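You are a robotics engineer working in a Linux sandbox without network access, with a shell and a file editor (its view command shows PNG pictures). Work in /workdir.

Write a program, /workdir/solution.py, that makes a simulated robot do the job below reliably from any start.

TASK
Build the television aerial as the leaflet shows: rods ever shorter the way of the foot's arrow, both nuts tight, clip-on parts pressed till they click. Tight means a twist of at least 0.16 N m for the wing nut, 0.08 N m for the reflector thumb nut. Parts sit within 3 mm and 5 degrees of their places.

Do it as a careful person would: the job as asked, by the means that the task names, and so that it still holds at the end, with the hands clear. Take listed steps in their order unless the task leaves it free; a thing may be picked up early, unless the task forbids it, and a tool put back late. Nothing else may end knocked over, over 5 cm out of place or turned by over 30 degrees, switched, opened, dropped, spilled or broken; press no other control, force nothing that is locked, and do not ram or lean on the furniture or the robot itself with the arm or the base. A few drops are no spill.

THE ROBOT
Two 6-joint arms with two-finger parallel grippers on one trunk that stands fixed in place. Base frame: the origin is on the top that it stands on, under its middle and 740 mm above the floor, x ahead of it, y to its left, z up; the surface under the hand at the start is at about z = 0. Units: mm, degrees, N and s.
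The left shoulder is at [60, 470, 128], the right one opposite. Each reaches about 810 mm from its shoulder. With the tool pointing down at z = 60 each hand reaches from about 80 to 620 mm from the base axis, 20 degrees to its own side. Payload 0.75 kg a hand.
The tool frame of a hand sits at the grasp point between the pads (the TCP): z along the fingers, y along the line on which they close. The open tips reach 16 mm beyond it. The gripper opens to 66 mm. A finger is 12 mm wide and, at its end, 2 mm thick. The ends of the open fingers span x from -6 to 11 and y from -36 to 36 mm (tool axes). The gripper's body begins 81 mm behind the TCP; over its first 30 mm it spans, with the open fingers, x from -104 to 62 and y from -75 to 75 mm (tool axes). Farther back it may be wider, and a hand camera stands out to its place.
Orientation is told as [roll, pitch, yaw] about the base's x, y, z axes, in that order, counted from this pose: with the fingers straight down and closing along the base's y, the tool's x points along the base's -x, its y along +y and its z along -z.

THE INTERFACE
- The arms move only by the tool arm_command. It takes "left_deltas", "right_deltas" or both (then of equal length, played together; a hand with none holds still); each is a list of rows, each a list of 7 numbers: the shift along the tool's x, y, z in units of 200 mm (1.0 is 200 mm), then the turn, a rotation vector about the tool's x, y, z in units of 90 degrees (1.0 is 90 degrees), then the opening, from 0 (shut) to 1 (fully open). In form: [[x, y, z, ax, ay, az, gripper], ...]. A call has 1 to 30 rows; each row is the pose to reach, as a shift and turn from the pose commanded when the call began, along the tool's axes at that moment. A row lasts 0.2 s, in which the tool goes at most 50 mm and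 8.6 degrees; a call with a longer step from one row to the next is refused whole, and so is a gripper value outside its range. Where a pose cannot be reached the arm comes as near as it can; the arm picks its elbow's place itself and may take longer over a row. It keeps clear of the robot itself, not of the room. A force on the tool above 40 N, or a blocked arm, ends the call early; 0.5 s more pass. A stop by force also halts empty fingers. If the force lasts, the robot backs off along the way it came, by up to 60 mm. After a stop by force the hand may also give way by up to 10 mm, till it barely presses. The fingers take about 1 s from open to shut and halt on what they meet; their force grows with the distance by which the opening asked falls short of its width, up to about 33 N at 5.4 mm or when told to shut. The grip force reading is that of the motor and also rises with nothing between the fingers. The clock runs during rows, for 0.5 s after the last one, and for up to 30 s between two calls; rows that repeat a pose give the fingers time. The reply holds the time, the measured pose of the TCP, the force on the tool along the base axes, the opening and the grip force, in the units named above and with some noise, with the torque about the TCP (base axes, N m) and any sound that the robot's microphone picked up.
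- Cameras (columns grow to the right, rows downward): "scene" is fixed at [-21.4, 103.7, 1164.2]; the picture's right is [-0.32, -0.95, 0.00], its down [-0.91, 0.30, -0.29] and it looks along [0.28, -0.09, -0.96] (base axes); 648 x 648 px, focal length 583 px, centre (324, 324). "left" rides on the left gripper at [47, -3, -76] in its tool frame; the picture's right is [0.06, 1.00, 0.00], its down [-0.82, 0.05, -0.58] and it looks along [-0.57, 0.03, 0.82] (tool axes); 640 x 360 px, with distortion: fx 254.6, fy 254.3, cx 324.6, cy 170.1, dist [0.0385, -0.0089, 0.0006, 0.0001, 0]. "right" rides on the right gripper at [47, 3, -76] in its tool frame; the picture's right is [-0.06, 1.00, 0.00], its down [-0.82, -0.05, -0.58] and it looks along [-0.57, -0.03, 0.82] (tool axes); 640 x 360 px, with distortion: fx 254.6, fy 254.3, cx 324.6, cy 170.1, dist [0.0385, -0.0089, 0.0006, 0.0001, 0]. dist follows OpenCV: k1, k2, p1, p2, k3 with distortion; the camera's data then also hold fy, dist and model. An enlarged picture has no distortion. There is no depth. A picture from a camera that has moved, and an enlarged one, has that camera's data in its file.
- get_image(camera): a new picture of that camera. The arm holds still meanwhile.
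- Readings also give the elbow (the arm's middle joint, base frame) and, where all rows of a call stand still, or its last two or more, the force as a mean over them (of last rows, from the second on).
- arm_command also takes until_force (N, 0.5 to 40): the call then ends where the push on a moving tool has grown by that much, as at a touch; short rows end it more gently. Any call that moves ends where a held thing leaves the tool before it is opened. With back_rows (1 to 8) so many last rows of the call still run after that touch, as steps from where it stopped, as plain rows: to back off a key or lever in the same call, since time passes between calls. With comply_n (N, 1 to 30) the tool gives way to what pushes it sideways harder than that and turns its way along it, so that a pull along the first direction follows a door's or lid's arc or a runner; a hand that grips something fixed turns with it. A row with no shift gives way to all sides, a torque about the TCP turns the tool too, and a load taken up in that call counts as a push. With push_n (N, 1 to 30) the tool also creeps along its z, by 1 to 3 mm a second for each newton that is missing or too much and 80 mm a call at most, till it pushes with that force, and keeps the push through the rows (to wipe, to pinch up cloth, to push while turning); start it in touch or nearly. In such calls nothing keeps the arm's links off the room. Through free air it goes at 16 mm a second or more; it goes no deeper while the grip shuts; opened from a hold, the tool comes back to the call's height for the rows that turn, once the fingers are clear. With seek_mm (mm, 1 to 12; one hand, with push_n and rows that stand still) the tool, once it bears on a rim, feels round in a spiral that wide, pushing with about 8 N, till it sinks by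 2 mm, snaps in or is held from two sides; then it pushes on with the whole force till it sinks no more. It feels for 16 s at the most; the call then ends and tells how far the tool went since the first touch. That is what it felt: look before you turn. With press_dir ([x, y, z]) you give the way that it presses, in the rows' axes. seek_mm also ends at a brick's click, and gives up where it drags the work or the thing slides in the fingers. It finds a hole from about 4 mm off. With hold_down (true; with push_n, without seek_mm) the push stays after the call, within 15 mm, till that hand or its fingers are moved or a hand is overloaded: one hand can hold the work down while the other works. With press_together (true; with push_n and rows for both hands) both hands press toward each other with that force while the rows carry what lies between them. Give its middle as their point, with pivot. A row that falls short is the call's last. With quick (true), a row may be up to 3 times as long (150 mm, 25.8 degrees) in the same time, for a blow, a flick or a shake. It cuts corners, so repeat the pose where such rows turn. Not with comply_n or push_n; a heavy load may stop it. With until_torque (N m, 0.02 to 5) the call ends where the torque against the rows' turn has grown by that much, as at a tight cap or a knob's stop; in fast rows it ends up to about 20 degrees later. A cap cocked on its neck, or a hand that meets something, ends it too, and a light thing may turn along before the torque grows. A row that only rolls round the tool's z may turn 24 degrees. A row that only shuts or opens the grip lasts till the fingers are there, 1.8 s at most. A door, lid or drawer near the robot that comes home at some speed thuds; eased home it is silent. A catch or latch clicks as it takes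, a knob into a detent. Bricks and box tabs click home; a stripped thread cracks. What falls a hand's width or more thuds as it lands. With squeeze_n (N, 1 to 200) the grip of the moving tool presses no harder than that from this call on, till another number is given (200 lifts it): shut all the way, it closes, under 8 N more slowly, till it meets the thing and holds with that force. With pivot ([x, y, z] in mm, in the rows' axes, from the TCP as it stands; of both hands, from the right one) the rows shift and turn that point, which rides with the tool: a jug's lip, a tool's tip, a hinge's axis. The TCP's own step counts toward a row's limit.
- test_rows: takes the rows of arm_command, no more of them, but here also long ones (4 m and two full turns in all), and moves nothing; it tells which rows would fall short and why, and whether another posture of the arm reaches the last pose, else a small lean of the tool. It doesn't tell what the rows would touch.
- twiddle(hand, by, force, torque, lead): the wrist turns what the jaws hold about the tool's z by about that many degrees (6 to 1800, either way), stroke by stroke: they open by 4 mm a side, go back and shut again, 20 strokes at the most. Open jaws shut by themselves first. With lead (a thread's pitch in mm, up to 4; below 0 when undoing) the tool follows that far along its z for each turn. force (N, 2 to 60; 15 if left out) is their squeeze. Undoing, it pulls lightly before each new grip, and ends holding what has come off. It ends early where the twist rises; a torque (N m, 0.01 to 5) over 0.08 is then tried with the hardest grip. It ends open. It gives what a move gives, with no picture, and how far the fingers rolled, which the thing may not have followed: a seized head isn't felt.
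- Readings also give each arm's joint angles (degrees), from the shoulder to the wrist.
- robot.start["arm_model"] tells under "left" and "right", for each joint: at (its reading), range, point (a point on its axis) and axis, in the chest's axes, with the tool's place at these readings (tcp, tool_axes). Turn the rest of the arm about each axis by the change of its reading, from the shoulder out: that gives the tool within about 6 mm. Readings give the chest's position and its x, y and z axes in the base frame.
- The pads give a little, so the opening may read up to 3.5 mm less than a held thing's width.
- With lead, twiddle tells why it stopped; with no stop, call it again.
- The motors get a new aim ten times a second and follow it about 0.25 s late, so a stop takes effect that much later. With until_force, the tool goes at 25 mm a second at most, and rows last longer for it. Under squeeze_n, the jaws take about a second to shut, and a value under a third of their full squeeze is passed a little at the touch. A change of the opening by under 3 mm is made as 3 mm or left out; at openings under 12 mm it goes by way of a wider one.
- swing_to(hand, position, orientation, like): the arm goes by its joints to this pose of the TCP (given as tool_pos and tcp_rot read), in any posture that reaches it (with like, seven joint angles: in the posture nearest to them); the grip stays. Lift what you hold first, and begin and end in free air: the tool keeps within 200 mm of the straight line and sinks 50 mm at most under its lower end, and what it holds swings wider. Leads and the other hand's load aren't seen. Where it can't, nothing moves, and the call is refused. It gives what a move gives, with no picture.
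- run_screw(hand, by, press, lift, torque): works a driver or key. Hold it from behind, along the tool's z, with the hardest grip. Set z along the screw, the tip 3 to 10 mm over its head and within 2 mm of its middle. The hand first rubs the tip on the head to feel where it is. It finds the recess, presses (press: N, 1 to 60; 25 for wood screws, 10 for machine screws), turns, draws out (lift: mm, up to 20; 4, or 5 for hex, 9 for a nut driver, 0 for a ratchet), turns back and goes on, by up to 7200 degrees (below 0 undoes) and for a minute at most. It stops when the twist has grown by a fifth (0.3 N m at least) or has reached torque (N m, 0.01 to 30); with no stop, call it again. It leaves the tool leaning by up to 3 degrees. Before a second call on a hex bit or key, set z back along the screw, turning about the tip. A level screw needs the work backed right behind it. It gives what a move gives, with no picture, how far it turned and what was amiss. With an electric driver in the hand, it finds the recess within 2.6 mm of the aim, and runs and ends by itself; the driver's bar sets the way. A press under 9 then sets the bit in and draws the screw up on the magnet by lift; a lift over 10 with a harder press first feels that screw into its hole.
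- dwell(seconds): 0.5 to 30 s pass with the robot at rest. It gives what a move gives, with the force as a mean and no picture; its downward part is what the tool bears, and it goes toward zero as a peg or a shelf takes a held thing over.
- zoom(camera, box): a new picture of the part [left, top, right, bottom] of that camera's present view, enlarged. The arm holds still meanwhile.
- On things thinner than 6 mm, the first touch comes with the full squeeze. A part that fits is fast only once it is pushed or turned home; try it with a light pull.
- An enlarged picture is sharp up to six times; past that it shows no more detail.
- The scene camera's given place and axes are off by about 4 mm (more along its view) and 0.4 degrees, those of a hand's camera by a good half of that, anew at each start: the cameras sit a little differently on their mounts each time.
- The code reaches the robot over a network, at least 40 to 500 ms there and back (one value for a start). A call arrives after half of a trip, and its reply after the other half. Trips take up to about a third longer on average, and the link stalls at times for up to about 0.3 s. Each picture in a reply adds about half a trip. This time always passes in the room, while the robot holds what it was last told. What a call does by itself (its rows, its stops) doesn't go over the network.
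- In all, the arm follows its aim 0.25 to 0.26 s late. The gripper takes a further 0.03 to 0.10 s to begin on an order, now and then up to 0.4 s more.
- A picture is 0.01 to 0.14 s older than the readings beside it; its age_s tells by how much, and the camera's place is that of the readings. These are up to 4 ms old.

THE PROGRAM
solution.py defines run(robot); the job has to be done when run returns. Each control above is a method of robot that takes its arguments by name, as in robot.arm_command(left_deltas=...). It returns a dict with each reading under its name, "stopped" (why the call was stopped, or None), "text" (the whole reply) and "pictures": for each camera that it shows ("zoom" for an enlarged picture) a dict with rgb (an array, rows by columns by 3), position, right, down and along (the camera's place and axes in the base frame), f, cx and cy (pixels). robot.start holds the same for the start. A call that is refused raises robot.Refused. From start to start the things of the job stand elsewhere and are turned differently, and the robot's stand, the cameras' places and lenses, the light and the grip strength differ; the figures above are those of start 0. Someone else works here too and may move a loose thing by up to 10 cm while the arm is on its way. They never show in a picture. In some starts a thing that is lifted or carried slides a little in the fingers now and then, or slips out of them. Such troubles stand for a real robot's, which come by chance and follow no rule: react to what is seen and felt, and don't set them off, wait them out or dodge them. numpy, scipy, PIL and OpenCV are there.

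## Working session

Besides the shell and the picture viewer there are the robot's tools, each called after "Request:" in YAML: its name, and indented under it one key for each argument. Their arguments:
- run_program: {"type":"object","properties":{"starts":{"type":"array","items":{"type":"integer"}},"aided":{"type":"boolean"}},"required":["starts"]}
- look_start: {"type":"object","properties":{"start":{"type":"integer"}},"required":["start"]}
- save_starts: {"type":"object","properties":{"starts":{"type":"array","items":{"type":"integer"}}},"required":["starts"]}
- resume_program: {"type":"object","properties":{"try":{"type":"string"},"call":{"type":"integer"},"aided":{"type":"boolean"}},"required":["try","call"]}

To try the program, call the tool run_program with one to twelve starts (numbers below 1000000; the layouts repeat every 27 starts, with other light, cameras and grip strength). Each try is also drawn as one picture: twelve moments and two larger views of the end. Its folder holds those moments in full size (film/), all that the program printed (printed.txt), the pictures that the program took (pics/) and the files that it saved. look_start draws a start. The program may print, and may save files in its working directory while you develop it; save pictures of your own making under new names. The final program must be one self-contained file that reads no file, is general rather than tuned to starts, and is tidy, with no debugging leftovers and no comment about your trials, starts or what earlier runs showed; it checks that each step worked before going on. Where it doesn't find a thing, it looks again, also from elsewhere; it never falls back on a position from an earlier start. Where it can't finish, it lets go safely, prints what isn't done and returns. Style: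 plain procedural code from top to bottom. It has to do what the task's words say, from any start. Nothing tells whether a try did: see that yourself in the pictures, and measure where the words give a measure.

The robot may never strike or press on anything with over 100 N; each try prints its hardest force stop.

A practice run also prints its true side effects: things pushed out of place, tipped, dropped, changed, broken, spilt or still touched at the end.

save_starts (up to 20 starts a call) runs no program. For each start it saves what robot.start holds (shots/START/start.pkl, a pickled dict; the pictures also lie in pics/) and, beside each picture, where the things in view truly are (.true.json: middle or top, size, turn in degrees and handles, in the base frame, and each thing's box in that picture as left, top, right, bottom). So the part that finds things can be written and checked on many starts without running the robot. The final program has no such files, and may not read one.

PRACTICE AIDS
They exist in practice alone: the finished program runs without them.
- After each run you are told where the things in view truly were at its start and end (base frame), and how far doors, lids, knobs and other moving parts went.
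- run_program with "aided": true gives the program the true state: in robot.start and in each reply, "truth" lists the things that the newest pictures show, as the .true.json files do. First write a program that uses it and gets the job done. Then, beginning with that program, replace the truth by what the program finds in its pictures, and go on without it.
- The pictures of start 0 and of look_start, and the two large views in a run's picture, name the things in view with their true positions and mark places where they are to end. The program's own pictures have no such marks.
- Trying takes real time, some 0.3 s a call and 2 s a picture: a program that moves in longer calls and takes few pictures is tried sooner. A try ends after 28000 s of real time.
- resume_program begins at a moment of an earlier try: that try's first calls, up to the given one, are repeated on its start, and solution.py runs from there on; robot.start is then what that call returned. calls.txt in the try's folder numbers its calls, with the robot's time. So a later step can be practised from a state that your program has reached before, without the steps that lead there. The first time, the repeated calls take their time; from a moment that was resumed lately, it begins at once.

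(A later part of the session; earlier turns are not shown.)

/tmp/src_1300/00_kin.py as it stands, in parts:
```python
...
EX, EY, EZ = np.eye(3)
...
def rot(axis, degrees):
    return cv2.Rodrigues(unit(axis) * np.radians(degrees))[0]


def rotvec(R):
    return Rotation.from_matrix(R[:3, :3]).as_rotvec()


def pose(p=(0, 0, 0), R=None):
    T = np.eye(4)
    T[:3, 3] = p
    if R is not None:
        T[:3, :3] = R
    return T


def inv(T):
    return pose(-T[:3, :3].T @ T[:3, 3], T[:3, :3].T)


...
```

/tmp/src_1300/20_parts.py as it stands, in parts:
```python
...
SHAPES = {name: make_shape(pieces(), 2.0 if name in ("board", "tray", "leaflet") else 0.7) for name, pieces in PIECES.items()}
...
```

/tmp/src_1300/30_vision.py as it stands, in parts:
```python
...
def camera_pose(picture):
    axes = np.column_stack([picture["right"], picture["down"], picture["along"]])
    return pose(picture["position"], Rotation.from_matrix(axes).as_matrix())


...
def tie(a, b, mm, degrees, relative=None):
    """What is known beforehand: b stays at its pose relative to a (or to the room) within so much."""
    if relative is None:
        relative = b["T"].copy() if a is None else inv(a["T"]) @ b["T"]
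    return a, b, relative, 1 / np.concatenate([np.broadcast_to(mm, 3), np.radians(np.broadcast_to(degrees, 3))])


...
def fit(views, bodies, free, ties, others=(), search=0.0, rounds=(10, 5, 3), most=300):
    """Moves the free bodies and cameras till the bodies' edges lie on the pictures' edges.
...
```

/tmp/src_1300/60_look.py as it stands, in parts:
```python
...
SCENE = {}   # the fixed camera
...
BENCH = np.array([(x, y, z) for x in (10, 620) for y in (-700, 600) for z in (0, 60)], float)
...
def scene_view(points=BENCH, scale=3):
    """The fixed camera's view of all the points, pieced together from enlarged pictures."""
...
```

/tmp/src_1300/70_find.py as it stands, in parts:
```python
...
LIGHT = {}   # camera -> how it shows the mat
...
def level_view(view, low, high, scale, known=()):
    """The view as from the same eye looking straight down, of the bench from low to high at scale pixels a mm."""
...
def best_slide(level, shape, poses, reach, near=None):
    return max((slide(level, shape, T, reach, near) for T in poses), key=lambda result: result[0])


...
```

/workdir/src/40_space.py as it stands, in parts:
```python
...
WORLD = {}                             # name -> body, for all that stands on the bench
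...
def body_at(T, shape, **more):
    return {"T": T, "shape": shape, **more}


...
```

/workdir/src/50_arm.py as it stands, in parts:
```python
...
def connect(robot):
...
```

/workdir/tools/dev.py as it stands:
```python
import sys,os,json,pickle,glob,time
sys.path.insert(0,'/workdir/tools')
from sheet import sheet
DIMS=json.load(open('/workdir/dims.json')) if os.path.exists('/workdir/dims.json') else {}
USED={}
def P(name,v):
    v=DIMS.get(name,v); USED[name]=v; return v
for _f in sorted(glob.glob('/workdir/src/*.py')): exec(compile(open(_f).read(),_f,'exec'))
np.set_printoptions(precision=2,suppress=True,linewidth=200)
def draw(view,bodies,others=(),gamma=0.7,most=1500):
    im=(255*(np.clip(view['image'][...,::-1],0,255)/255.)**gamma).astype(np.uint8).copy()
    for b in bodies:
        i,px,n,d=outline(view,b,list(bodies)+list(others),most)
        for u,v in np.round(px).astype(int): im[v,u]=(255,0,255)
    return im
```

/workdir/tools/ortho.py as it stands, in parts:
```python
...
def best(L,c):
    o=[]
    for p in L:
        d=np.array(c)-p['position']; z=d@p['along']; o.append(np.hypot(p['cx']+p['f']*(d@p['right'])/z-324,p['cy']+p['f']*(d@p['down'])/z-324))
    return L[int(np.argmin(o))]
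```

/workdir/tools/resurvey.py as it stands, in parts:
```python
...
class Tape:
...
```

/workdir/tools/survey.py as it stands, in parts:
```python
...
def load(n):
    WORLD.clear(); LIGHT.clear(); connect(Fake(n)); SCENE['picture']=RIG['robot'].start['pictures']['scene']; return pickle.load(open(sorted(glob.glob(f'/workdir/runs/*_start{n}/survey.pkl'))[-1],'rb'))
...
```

View /workdir/pics/m.png

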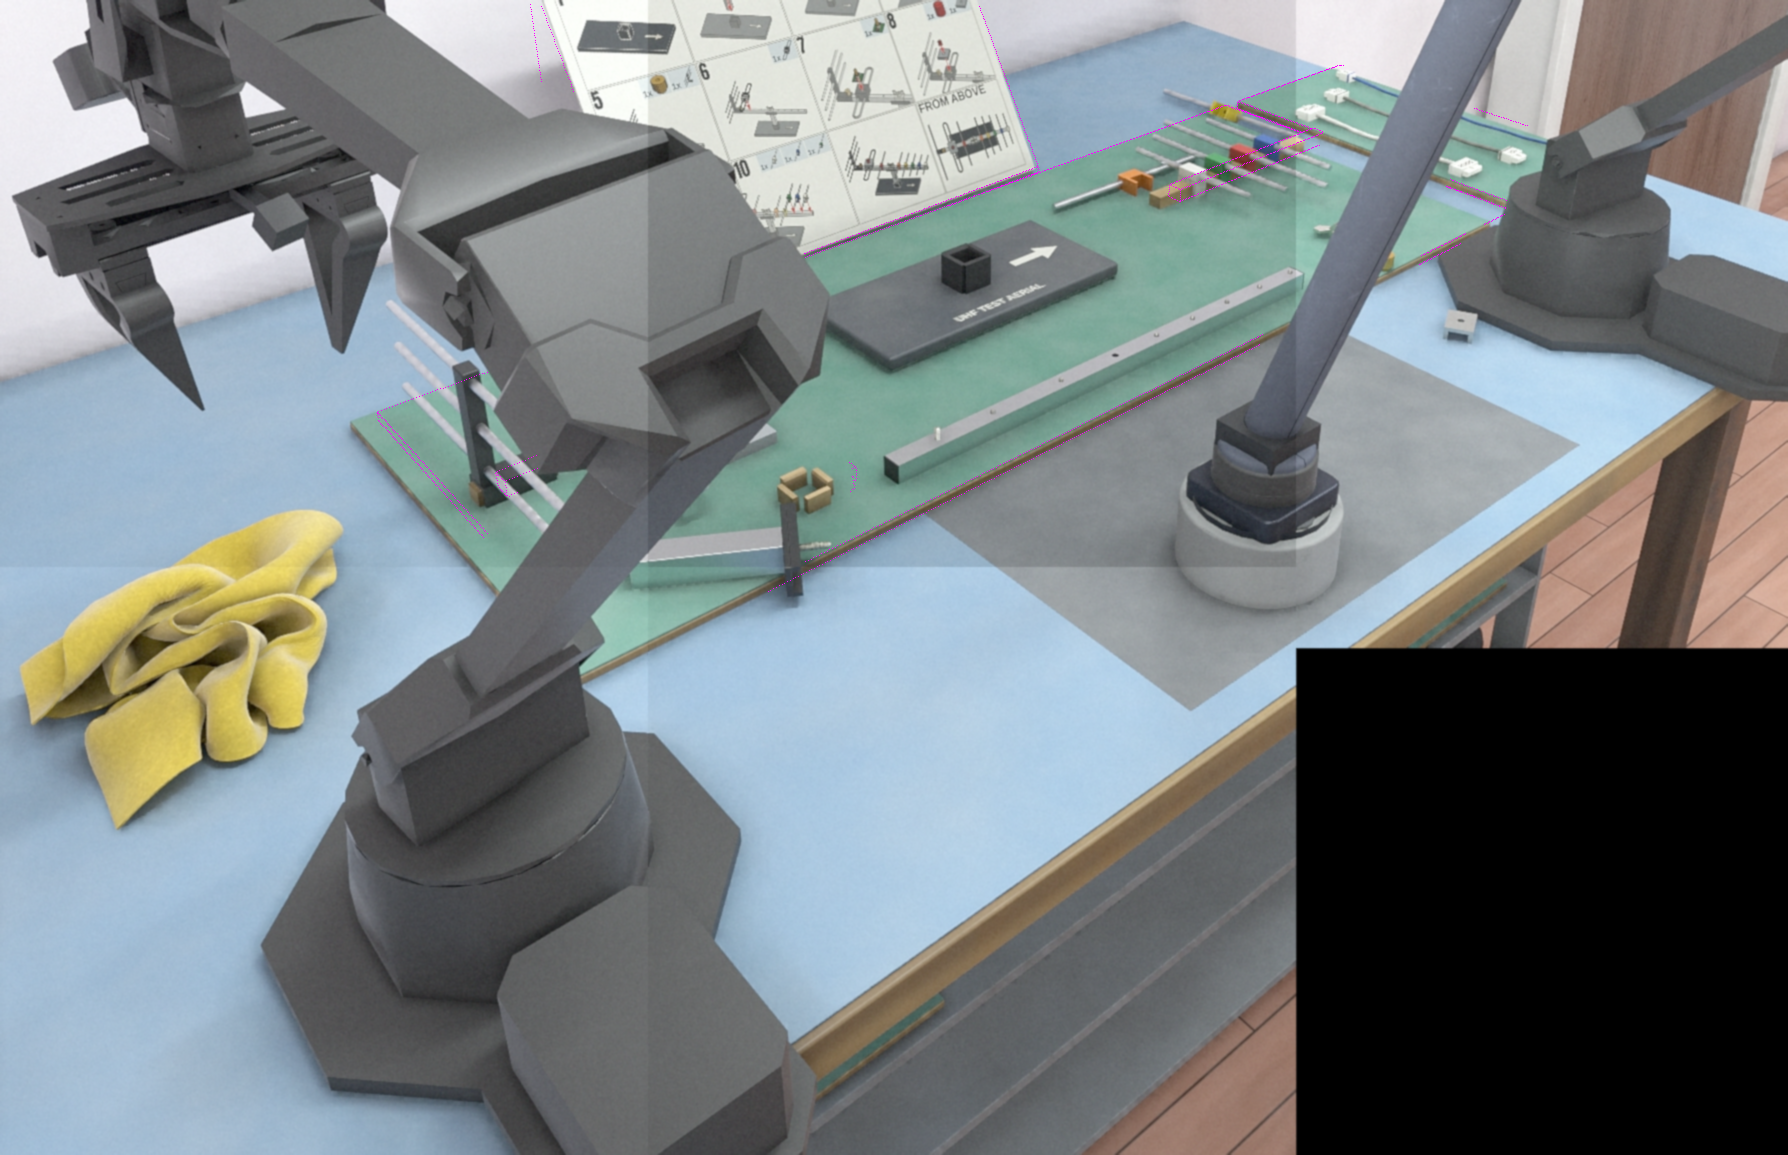

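Request:
save_starts:
  starts: [108,109,110,111,112,113,114,115,116,117,118,119,120,121,122,123,124,125,126,127]

```text
shots/108: start.pkl, pics/000_scene.true.json, pics/000_right.true.json, pics/000_left.true.json
shots/109: start.pkl, pics/000_scene.true.json, pics/000_right.true.json, pics/000_left.true.json
shots/110: start.pkl, pics/000_scene.true.json, pics/000_right.true.json, pics/000_left.true.json
shots/111: start.pkl, pics/000_scene.true.json, pics/000_right.true.json, pics/000_left.true.json
shots/112: start.pkl, pics/000_scene.true.json, pics/000_right.true.json, pics/000_left.true.json
shots/113: start.pkl, pics/000_scene.true.json, pics/000_right.true.json, pics/000_left.true.json
shots/114: start.pkl, pics/000_scene.true.json, pics/000_right.true.json, pics/000_left.true.json
shots/115: start.pkl, pics/000_scene.true.json, pics/000_right.true.json, pics/000_left.true.json
shots/116: start.pkl, pics/000_scene.true.json, pics/000_right.true.json, pics/000_left.true.json
shots/117: start.pkl, pics/000_scene.true.json, pics/000_right.true.json, pics/000_left.true.json
shots/118: start.pkl, pics/000_scene.true.json, pics/000_right.true.json, pics/000_left.true.json
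shots/119: start.pkl, pics/000_scene.true.json, pics/000_right.true.json, pics/000_left.true.json
shots/120: start.pkl, pics/000_scene.true.json, pics/000_right.true.json, pics/000_left.true.json
shots/121: start.pkl, pics/000_scene.true.json, pics/000_right.true.json, pics/000_left.true.json
shots/122: start.pkl, pics/000_scene.true.json, pics/000_right.true.json, pics/000_left.true.json
shots/123: start.pkl, pics/000_scene.true.json, pics/000_right.true.json, pics/000_left.true.json
shots/124: start.pkl, pics/000_scene.true.json, pics/000_right.true.json, pics/000_left.true.json
shots/125: start.pkl, pics/000_scene.true.json, pics/000_right.true.json, pics/000_left.true.json
shots/126: start.pkl, pics/000_scene.true.json, pics/000_right.true.json, pics/000_left.true.json
shots/127: start.pkl, pics/000_scene.true.json, pics/000_right.true.json, pics/000_left.true.json
```

Request:
save_starts:
  starts: [135,136,137,138,139,140,141,142,143,144,145,146,147,148,149,150,151,152,153,154]

```text
shots/135: start.pkl, pics/000_scene.true.json, pics/000_right.true.json, pics/000_left.true.json
shots/136: start.pkl, pics/000_scene.true.json, pics/000_right.true.json, pics/000_left.true.json
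shots/137: start.pkl, pics/000_scene.true.json, pics/000_right.true.json, pics/000_left.true.json
shots/138: start.pkl, pics/000_scene.true.json, pics/000_right.true.json, pics/000_left.true.json
shots/139: start.pkl, pics/000_scene.true.json, pics/000_right.true.json, pics/000_left.true.json
shots/140: start.pkl, pics/000_scene.true.json, pics/000_right.true.json, pics/000_left.true.json
shots/141: start.pkl, pics/000_scene.true.json, pics/000_right.true.json, pics/000_left.true.json
shots/142: start.pkl, pics/000_scene.true.json, pics/000_right.true.json, pics/000_left.true.json
shots/143: start.pkl, pics/000_scene.true.json, pics/000_right.true.json, pics/000_left.true.json
shots/144: start.pkl, pics/000_scene.true.json, pics/000_right.true.json, pics/000_left.true.json
shots/145: start.pkl, pics/000_scene.true.json, pics/000_right.true.json, pics/000_left.true.json
shots/146: start.pkl, pics/000_scene.true.json, pics/000_right.true.json, pics/000_left.true.json
shots/147: start.pkl, pics/000_scene.true.json, pics/000_right.true.json, pics/000_left.true.json
shots/148: start.pkl, pics/000_scene.true.json, pics/000_right.true.json, pics/000_left.true.json
shots/149: start.pkl, pics/000_scene.true.json, pics/000_right.true.json, pics/000_left.true.json
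shots/150: start.pkl, pics/000_scene.true.json, pics/000_right.true.json, pics/000_left.true.json
shots/151: start.pkl, pics/000_scene.true.json, pics/000_right.true.json, pics/000_left.true.json
shots/152: start.pkl, pics/000_scene.true.json, pics/000_right.true.json, pics/000_left.true.json
shots/153: start.pkl, pics/000_scene.true.json, pics/000_right.true.json, pics/000_left.true.json
shots/154: start.pkl, pics/000_scene.true.json, pics/000_right.true.json, pics/000_left.true.json
```

Request:
save_starts:
  starts: [162,163,164,165,166,167,168,169,170,171,172,173,174,175,176,177,178,179,180,181]

```text
shots/162: start.pkl, pics/000_scene.true.json, pics/000_right.true.json, pics/000_left.true.json
shots/163: start.pkl, pics/000_scene.true.json, pics/000_right.true.json, pics/000_left.true.json
shots/164: start.pkl, pics/000_scene.true.json, pics/000_right.true.json, pics/000_left.true.json
shots/165: start.pkl, pics/000_scene.true.json, pics/000_right.true.json, pics/000_left.true.json
shots/166: start.pkl, pics/000_scene.true.json, pics/000_right.true.json, pics/000_left.true.json
shots/167: start.pkl, pics/000_scene.true.json, pics/000_right.true.json, pics/000_left.true.json
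shots/168: start.pkl, pics/000_scene.true.json, pics/000_right.true.json, pics/000_left.true.json
shots/169: start.pkl, pics/000_scene.true.json, pics/000_right.true.json, pics/000_left.true.json
shots/170: start.pkl, pics/000_scene.true.json, pics/000_right.true.json, pics/000_left.true.json
shots/171: start.pkl, pics/000_scene.true.json, pics/000_right.true.json, pics/000_left.true.json
shots/172: start.pkl, pics/000_scene.true.json, pics/000_right.true.json, pics/000_left.true.json
shots/173: start.pkl, pics/000_scene.true.json, pics/000_right.true.json, pics/000_left.true.json
shots/174: start.pkl, pics/000_scene.true.json, pics/000_right.true.json, pics/000_left.true.json
shots/175: start.pkl, pics/000_scene.true.json, pics/000_right.true.json, pics/000_left.true.json
shots/176: start.pkl, pics/000_scene.true.json, pics/000_right.true.json, pics/000_left.true.json
shots/177: start.pkl, pics/000_scene.true.json, pics/000_right.true.json, pics/000_left.true.json
shots/178: start.pkl, pics/000_scene.true.json, pics/000_right.true.json, pics/000_left.true.json
shots/179: start.pkl, pics/000_scene.true.json, pics/000_right.true.json, pics/000_left.true.json
shots/180: start.pkl, pics/000_scene.true.json, pics/000_right.true.json, pics/000_left.true.json
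shots/181: start.pkl, pics/000_scene.true.json, pics/000_right.true.json, pics/000_left.true.json
```

```bash
cd /workdir; python - <<'E'
import json,glob
for f in sorted(glob.glob('shots/*/pics/000_scene.json'),key=lambda f:int(f.split('/')[1])):
    k=int(f.split('/')[1]); j=json.load(open(f))
    if k>100 and j['along'][2]>-0.89: print(k,k%27,j['position'],j['along'],j['f'])
E
sed -n 120,147p src/20_parts.py; cat src/40_space.py | sed -n 1,50p; python - <<'E'
import sys; sys.path.insert(0,'/workdir/tools')
from replay import *
for f in sorted(glob.glob('/workdir/runs/04[346]*/ck_survey.pkl')):
    d=pickle.load(open(f,'rb'))['world']; b=d['board']['T']
    r=inv(b)@d['tray']['T']; l=inv(b)@d['leaflet']['T']; fo=inv(b)@d['foot']['T']
    print(f.split('/')[3],b[:2,3].round(1),np.degrees(np.arctan2(b[1,0],b[0,0])).round(1),'tray',r[:2,3].round(1),np.degrees(rotvec(r))[2].round(1),'leaflet',l[:2,3].round(),'foot',fo[:2,3].round(),'%.2f %.2f'%(d['board']['matched'],d['board']['support']))
E
```

```text
115 7 [-295.5, 630.3, 1228.1] [0.4065, -0.4656, -0.7861] 727.5
117 9 [-873.4, -1103.9, 1085.5] [0.6621, 0.5277, -0.5321] 890.2
144 9 [-742.0, -1152.0, 1179.3] [0.6013, 0.5423, -0.5868] 890.2
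146 11 [-261.4, -1166.6, 1574.5] [0.2802, 0.503, -0.8176] 890.2
152 17 [-121.3, 767.8, 1236.9] [0.274, -0.4977, -0.8229] 843.6
166 4 [80.7, 660.3, 872.4] [0.2172, -0.6025, -0.768] 561.4
167 5 [-375.6, -1198.7, 1431.3] [0.3961, 0.5632, -0.7252] 890.2
176 14 [-291.7, 650.4, 1216.1] [0.4357, -0.4418, -0.7842] 838.7
FINGER_HULL = [(16.3, -2, 9.3, -0.2, 1.2), (-50, -29.5, 30.5, 3, 27), (-81, -27, 27, 4, 28)]


def board_pieces():
    top, w = P('rest_top', 20.0), P('rest_w', 14.0)
    rests = [((P('rk0', 240.0), P('rk1', 445.0)), P('rky', 45.0)), ((P('dr0', -338.0), P('dr1', -302.0)), P('dry', 20.0)),
             ((P('rr0', -423.0), P('rr1', -367.0)), P('dry', 20.0))]
    x, y, a, b, c, h = P('mh_x', -255.0), P('mh_y', -112.0), P('mh_a', 11.0), P('mh_b', 17.0), P('mh_c', 9.0), P('mh_h', 18.0)
    holder = mirrored(lambda s: [block(sorted((x + s * a, x + s * b)), (y - c, y + c), (8, h), "wood"),
                                 block((x - c, x + c), sorted((y + s * a, y + s * b)), (8, h), "wood")])
    return [block(P('bd_x', 900.0), P('bd_y', 340.0), (0, 8), "mat")] + holder + [
        block(along, (at - w / 2, at + w / 2), (8, top), "wood") for along, at in rests]


def leaflet_pieces():
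    """The card on its stand; it faces -y."""
    return [prism([(0, 6), (153, 260), (153, 0), (0, 0)], 0, -210, 210, "white")]


def tray_pieces():
    return [block(P('tr_x', 170.0), P('tr_y', 340.0), (0, 8), "mat")]


PIECES = {"board": board_pieces, "tray": tray_pieces, "leaflet": leaflet_pieces, "foot": foot_pieces, "mast": mast_pieces,
          "boom": boom_pieces, "clamp": clamp_pieces,
          "wing nut": wing_nut_pieces, "reflector": reflector_pieces, "thumb nut": thumb_nut_pieces,
          "dipole": dipole_pieces, "balun": balun_pieces, "lid": lid_pieces, "cap": cap_pieces}
SHAPES = {name: make_shape(pieces(), 2.0 if name in ("board", "tray", "leaflet") else 0.7) for name, pieces in PIECES.items()}


# ---------------------------------------------------------------- the room, and what would touch what

WORLD = {}                             # name -> body, for all that stands on the bench
ARM = {hand: {} for hand in HANDS}     # what is known of each arm
FINGERS = {s: make_shape(finger_pieces(s, FINGER_HULL)) for s in (1, -1)}
FINGERS_SEEN = {s: make_shape(finger_pieces(s, FINGER_AS_SEEN)) for s in (1, -1)}
FINGERTIPS = {s: make_shape(finger_pieces(s, FINGER_AS_SEEN[:2])) for s in (1, -1)}
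PALM = make_shape([block(46, 152, (-108, -70), "black"), block((20, 57), 26, (-88, -66), "black"),
                   block((-105, -20), 54, (-132, -90), "black"), post(0, -235, -105, 76, "black", sides=8)], 5.0)
TURNING_PALM = make_shape([post(0, -135, -66, 215, "black", sides=12), post(0, -235, -135, 76, "black", sides=8)], 8.0)
UPPER_LINK = make_shape([tube((0, 0, 60), (0, 0, 300), 84, "black", sides=8),
                         tube((-20, 0, 300), (100, 0, 300), 100, "black", sides=8)], 15.0)
LOWER_LINK = make_shape([tube((0, 0, 0), (0, 0, 215), 70, "black", sides=8)], 10.0)
ARM_BASE = make_shape([post(0, 0, 14, 220, "black", sides=8), post(0, 14, 80, 144, "black", sides=8),
                       post(0, 80, 165, 130, "black", sides=8), block((-195, -60), 105, (0, 78), "black")], 5.0)
TRUNK = make_shape([post(0, 0, 55, 115, "black", sides=8), tube((0, 0, 30), (-150, 0, 760), 70, "black", sides=8)], 10.0)
WALLS = make_shape([block((-900, -835), (-700, 500), (0, 900), "white"), block(1800, (440, 500), (0, 900), "white")], 100.0)


def body_at(T, shape, **more):
    return {"T": T, "shape": shape, **more}


def robot_stands():
    stands = {hand: small_pose(ARM[hand]["model"][9:15]) for hand in HANDS}
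    return [body_at(stands["left"], TRUNK)] + [body_at(T @ pose(SHOULDER[hand] * [1, 1, 0]), ARM_BASE) for hand, T in stands.items()]


def fixtures():
    """What stands in the way besides the things on the bench."""
    return robot_stands() + ([body_at(WORLD["board"]["T"], WALLS)] if "board" in WORLD else [])


def finger_bodies(T, width, shapes=FINGERS):
    return [body_at(T @ pose(EY * s * width / 2), shape) for s, shape in shapes.items()]


def link_bodies(hand, q):
    model = ARM[hand]["model"]
    stand, frames = small_pose(model[9:15]), links(hand, q + joint_errors(model, q))
    return [body_at(stand @ frames[1], UPPER_LINK), body_at(stand @ frames[2], LOWER_LINK)]


def arm_bodies(hand):
    """The arm as it stands now, without what it holds."""
    arm = ARM[hand]
    return finger_bodies(arm["T"], arm["width"]) + [body_at(arm["T"], PALM)] + link_bodies(hand, arm["q"])

043_start1 [347.8  35.1] -89.7 tray [583.8  -0.3] 0.0 leaflet [ -0. 173.] foot [ 0. 26.] 0.92 0.86
043_start14 [339.7 -71.8] -90.2 tray [584.2  -0.2] -0.1 leaflet [ 15. 191.] foot [ 0. 27.] 0.82 0.74
043_start16 [339.4  34.8] -90.1 tray [583.8   0.2] 0.5 leaflet [ 32. 192.] foot [ 0. 26.] 0.81 0.77
043_start18 [337.1 -65.2] -89.9 tray [583.7   0. ] 0.0 leaflet [  5. 180.] foot [ 0. 26.] 0.82 0.76
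043_start19 [337.1 -23.4] -89.7 tray [530.9  -0.3] 0.0 leaflet [-37. 191.] foot [-49.  26.] 0.69 0.60
043_start2 [344.1  29.3] -89.7 tray [584.    0.3] -0.1 leaflet [ 19. 187.] foot [-0. 26.] 0.84 0.80
043_start27 [334.9  30.3] -90.3 tray [579.6  -0.4] -0.1 leaflet [ 17. 186.] foot [ 0. 26.] 0.89 0.86
043_start31 [340.1  33. ] -90.0 tray [582.4   0.4] 0.6 leaflet [-38. 177.] foot [-0. 26.] 0.83 0.80
043_start33 [339.5 -62.7] -89.9 tray [583.9 -28.1] 0.1 leaflet [-13. 185.] foot [ 0. 26.] 0.89 0.86
043_start40 [345.9  31.6] -90.1 tray [584.1   0.3] -0.1 leaflet [  7. 184.] foot [ 0. 26.] 0.89 0.82
043_start44 [343.4  32.5] -90.1 tray [584.2   0.6] -0.0 leaflet [ -8. 188.] foot [ 1. 26.] 0.85 0.83
043_start7 [346.9 -73.3] -89.7 tray [584.    0.1] -0.0 leaflet [ 76. 184.] foot [ 0. 26.] 0.83 0.78
044_start30 [341.8  24.9] -90.3 tray [580.6  -0.1] 0.2 leaflet [-69. 191.] foot [ 1. 26.] 0.85 0.79
044_start32 [334.1 -73.2] -90.1 tray [583.9   0.4] 0.0 leaflet [ 10. 180.] foot [ 0. 26.] 0.86 0.82
044_start36 [338.3 -74.8] -89.6 tray [583.8   0.2] -0.0 leaflet [ 28. 192.] foot [-1. 26.] 0.85 0.83
044_start38 [ 345.2 -172.1] -89.8 tray [584.1  -0.2] 0.0 leaflet [-30. 175.] foot [ 0. 26.] 0.79 0.78
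044_start42 [341.9  26.7] -89.7 tray [580.3  -0.3] -0.1 leaflet [ 16. 186.] foot [-1. 26.] 0.89 0.84
044_start43 [341.9  27.8] -90.1 tray [583.3   1.1] 0.8 leaflet [ 31. 188.] foot [-0. 26.] 0.82 0.78
044_start54 [338.7  33.9] -89.8 tray [584.5   0.3] -0.1 leaflet [ 17. 186.] foot [ 0. 26.] 0.88 0.87
044_start58 [341.  29.] -90.1 tray [584.7   0.6] -0.0 leaflet [-38. 177.] foot [ 0. 26.] 0.85 0.81
044_start60 [341.3 -76.4] -90.0 tray [584.   -7.5] 0.0 leaflet [-14. 184.] foot [-0. 26.] 0.88 0.81
044_start67 [345.1  28.5] -90.0 tray [579.5  -0.5] -0.0 leaflet [  6. 183.] foot [ 0. 25.] 0.83 0.77
044_start71 [341.   33.8] -90.0 tray [581.7  -0.1] -0.8 leaflet [ -8. 188.] foot [-1. 26.] 0.89 0.85
046_start28 [340.6  31.4] -90.2 tray [583.7  -0.7] -0.0 leaflet [ -0. 173.] foot [-0. 26.] 0.89 0.81
046_start29 [339.5  34.7] -89.9 tray [584.1   0.5] -0.1 leaflet [ 19. 187.] foot [-1. 26.] 0.86 0.82
046_start34 [346.1 -77.1] -90.2 tray [583.7   0.4] -0.2 leaflet [ 76. 184.] foot [ 1. 26.] 0.88 0.84
046_start35 [342.3  30.8] -90.1 tray [584.   -0.1] -0.0 leaflet [-24. 186.] foot [-0. 26.] 0.91 0.87
046_start37 [337.1  29.2] -90.1 tray [583.8   0.1] -0.1 leaflet [-21. 194.] foot [-1. 26.] 0.89 0.83
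046_start39 [340.2  31. ] -89.8 tray [580.4  -0.4] -0.1 leaflet [ 58. 178.] foot [ 0. 26.] 0.87 0.83
046_start41 [341.1 -72.3] -90.3 tray [583.8   0.4] 0.1 leaflet [ 15. 185.] foot [ 1. 26.] 0.81 0.78
046_start45 [345.  -68.3] -90.3 tray [583.6   0.1] -0.0 leaflet [  4. 180.] foot [-0. 26.] 0.83 0.78
046_start46 [341.2  39.5] -89.6 tray [584.4   0.7] 0.0 leaflet [ 12. 191.] foot [ 1. 26.] 0.86 0.86
046_start59 [341.9 -89.3] -90.3 tray [562.7   1.3] -0.2 leaflet [-12. 179.] foot [-25.  26.] 0.71 0.63
046_start63 [340.1 -67.9] -89.9 tray [583.6  -0.5] -0.0 leaflet [ 28. 192.] foot [-1. 26.] 0.88 0.85
046_start98 [338.3  35.8] -90.1 tray [579.7 -24.4] -0.0 leaflet [ -8. 187.] foot [ 0. 26.] 0.86 0.83
```

```bash
cd /workdir; cat > /tmp/bd.py <<'E'
import sys; sys.path.insert(0,'tools')
from resurvey import *
def start(run):
    t=Tape(run); WORLD.clear(); LIGHT.clear(); connect(t)
    picture=t.start['pictures']['scene']; SCENE.update(picture=picture,T=camera_pose(picture))
    s=pickle.load(open('/workdir/shots/1/start.pkl','rb'))
    return dict(scene_view(),area=(BENCH.min(0),BENCH.max(0)))
if __name__=='__main__':
  for run in sys.argv[1:]:
    view=start(run); ck=pickle.load(open(f'runs/{run}/ck_survey.pkl','rb'))['world']
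    true=(ck['foot']['T']@pose())[1,3]
    level = level_view(view, (-150, -1150), (850, 900), 0.4)
    score, T = best_slide(level, SHAPES["board"], [pose((340, 0, 0), rot(EZ, yaw)) for yaw in range(-100, -79, 2)], 330)
    board = body_at(T, SHAPES["board"]); S=SCENE['T']
    fit([view], [board], [board, SCENE], [tie(None, SCENE, 5, 0.5), tie(None, board, (9, 9, 0.01), (0.01, 0.01, 2))], rounds=(14, 8, 4), most=600)
    T=board['T']; out=[]; t0=time.time()
    for x in range(-72,73,8):
        SCENE['T']=S; board['T']=T@pose(x*EX)
        _,m=fit([view], [board], [board, SCENE], [tie(None, SCENE, 5, 0.5), tie(None, board, (9, 9, 0.01), (0.01, 0.01, 2))], rounds=(14, 8, 4, 3), most=600)
        m=m[0]; across=np.abs(board['shape']['along'][m['index'],0])<0.7
        out.append((round(board['support'],2),round(np.mean(m['weight'][across]>.5),2),round(board['T'][1,3]-true)))
    out=sorted(set(out),reverse=True); best=out[0]; rival=[o for o in out if abs(o[2]-best[2])>6][:1]
    o2=sorted(out,key=lambda o:-o[1]); 
    print(run,'first %.0f'%(T[1,3]-true),'best',*map(float,best),'rival',*map(float,rival[0]),'| across',*map(float,o2[0]),'rival',*map(float,[o for o in o2 if abs(o[2]-o2[0][2])>6][0]),'%.1fs'%(time.time()-t0),flush=True)
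E
R=$(ls -d runs/04[346]*/ | cut -d/ -f2); echo $R | xargs -n 18 -P 2 python /tmp/bd.py 2>&1 | sort
```

```text
                ~~~~~~~~~~^^
           ~~~~~~~~~~~~~~~~~^^^^^^^^^^^^^^^^^^^^^^^^^^^^^^^^^^^^^^^^^^^^^^^^^^^^^^^^^^^^
          ~~~^^^^^^^
    return RIG["robot"].zoom(camera=camera, box=[round(float(edge), 1) for edge in box])["pictures"]["zoom"]
    return dict(scene_view(),area=(BENCH.min(0),BENCH.max(0)))
    s.to_picture(); s.n+=1; return {'pictures':{'zoom':dict(load_pic(s.pics[s.n]),call=s.n)}}
    tile = zoom("scene", [*corner, *square[2]])
    view=start(run); ck=pickle.load(open(f'runs/{run}/ck_survey.pkl','rb'))['world']
    while s.r[s.n+1][0]!='zoom':
    ~~~~~~~~~~~~^^
  File "/tmp/bd.py", line 10, in <module>
  File "/tmp/bd.py", line 7, in start
  File "/workdir/src/60_look.py", line 11, in zoom
  File "/workdir/src/60_look.py", line 25, in scene_view
  File "/workdir/tools/resurvey.py", line 16, in to_picture
  File "/workdir/tools/resurvey.py", line 20, in zoom
043_start1 first -0 best 0.72 0.79 -4.0 rival 0.54 0.47 7.0 | across 0.72 0.79 -4.0 rival 0.54 0.47 7.0 0.5s
043_start14 first 0 best 0.75 0.76 0.0 rival 0.63 0.54 -8.0 | across 0.75 0.76 0.0 rival 0.63 0.54 -8.0 0.6s
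043_start16 first 0 best 0.69 0.71 1.0 rival 0.59 0.5 -44.0 | across 0.69 0.71 1.0 rival 0.54 0.52 -51.0 0.6s
043_start18 first 0 best 0.86 0.87 0.0 rival 0.62 0.54 -12.0 | across 0.86 0.87 0.0 rival 0.62 0.54 -12.0 0.6s
043_start19 first -49 best 0.81 0.88 4.0 rival 0.6 0.55 -51.0 | across 0.81 0.88 4.0 rival 0.6 0.55 -51.0 0.6s
043_start2 first -1 best 0.74 0.82 0.0 rival 0.55 0.51 -7.0 | across 0.74 0.82 0.0 rival 0.55 0.51 -7.0 0.5s
043_start27 first 0 best 0.83 0.83 -1.0 rival 0.58 0.43 -50.0 | across 0.83 0.83 -1.0 rival 0.58 0.43 -50.0 0.5s
043_start31 first -0 best 0.73 0.75 -3.0 rival 0.51 0.42 -45.0 | across 0.72 0.77 0.0 rival 0.51 0.42 -45.0 0.6s
043_start33 first 0 best 0.68 0.79 -1.0 rival 0.55 0.47 10.0 | across 0.68 0.79 -1.0 rival 0.49 0.48 -12.0 0.5s
043_start40 first 0 best 0.71 0.76 2.0 rival 0.52 0.45 -39.0 | across 0.71 0.76 2.0 rival 0.52 0.45 -39.0 0.5s
043_start44 first 1 best 0.75 0.85 3.0 rival 0.56 0.53 -50.0 | across 0.75 0.85 3.0 rival 0.56 0.53 -50.0 0.5s
043_start7 first -0 best 0.64 0.7 2.0 rival 0.41 0.34 -40.0 | across 0.64 0.7 2.0 rival 0.4 0.4 14.0 0.6s
044_start30 first 1 best 0.73 0.69 1.0 rival 0.68 0.38 15.0 | across 0.73 0.69 1.0 rival 0.61 0.47 -45.0 0.6s
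044_start32 first 0 best 0.81 0.86 1.0 rival 0.57 0.41 -46.0 | across 0.81 0.86 1.0 rival 0.57 0.41 -46.0 0.5s
044_start36 first -1 best 0.61 0.78 6.0 rival 0.5 0.52 13.0 | across 0.61 0.78 6.0 rival 0.5 0.52 13.0 0.5s
044_start43 first -0 best 0.85 0.93 -1.0 rival 0.61 0.6 -40.0 | across 0.85 0.93 -1.0 rival 0.57 0.63 -60.0 0.6s
044_start54 first 0 best 0.78 0.84 0.0 rival 0.47 0.4 -46.0 | across 0.78 0.84 0.0 rival 0.47 0.4 -46.0 0.5s
044_start58 first 0 best 0.79 0.86 -1.0 rival 0.57 0.46 -10.0 | across 0.79 0.86 -1.0 rival 0.57 0.46 -10.0 0.5s
044_start60 first -0 best 0.69 0.79 0.0 rival 0.59 0.63 -10.0 | across 0.69 0.79 0.0 rival 0.59 0.63 -10.0 0.5s
044_start67 first 0 best 0.73 0.65 4.0 rival 0.58 0.53 -6.0 | across 0.69 0.67 6.0 rival 0.58 0.53 -6.0 0.5s
044_start71 first -1 best 0.69 0.84 0.0 rival 0.58 0.48 -46.0 | across 0.69 0.84 0.0 rival 0.58 0.48 -46.0 0.5s
046_start28 first 0 best 0.83 0.82 2.0 rival 0.53 0.43 -47.0 | across 0.83 0.82 2.0 rival 0.47 0.47 -36.0 0.5s
046_start29 first -1 best 0.75 0.77 -2.0 rival 0.48 0.38 -50.0 | across 0.75 0.77 -2.0 rival 0.44 0.46 -40.0 0.5s
046_start34 first 1 best 0.67 0.6 3.0 rival 0.53 0.44 27.0 | across 0.67 0.6 3.0 rival 0.51 0.52 15.0 0.6s
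046_start35 first -0 best 0.69 0.76 1.0 rival 0.53 0.45 -48.0 | across 0.69 0.76 1.0 rival 0.53 0.45 -48.0 0.5s
046_start37 first -1 best 0.82 0.86 -4.0 rival 0.5 0.32 16.0 | across 0.82 0.86 -4.0 rival 0.48 0.35 -50.0 0.5s
046_start39 first 0 best 0.75 0.84 -1.0 rival 0.5 0.54 -32.0 | across 0.75 0.84 -1.0 rival 0.5 0.54 -32.0 0.5s
046_start41 first 1 best 0.75 0.85 -2.0 rival 0.55 0.55 6.0 | across 0.75 0.85 -2.0 rival 0.55 0.55 6.0 0.5s
046_start45 first -0 best 0.8 0.86 0.0 rival 0.57 0.38 -33.0 | across 0.8 0.86 0.0 rival 0.48 0.42 -25.0 0.6s
046_start46 first 0 best 0.82 0.83 -1.0 rival 0.58 0.47 9.0 | across 0.82 0.83 -1.0 rival 0.58 0.47 9.0 0.5s
046_start59 first -25 best 0.95 1.0 -7.0 rival 0.6 0.53 -69.0 | across 0.95 1.0 -7.0 rival 0.6 0.53 -69.0 0.4s
046_start63 first -1 best 0.58 0.49 -3.0 rival 0.49 0.35 -52.0 | across 0.58 0.49 -3.0 rival 0.46 0.41 -24.0 0.5s
046_start98 first 0 best 0.79 0.83 -2.0 rival 0.69 0.64 6.0 | across 0.79 0.83 -2.0 rival 0.69 0.64 6.0 0.5s
KeyError: 3
Traceback (most recent call last):
```

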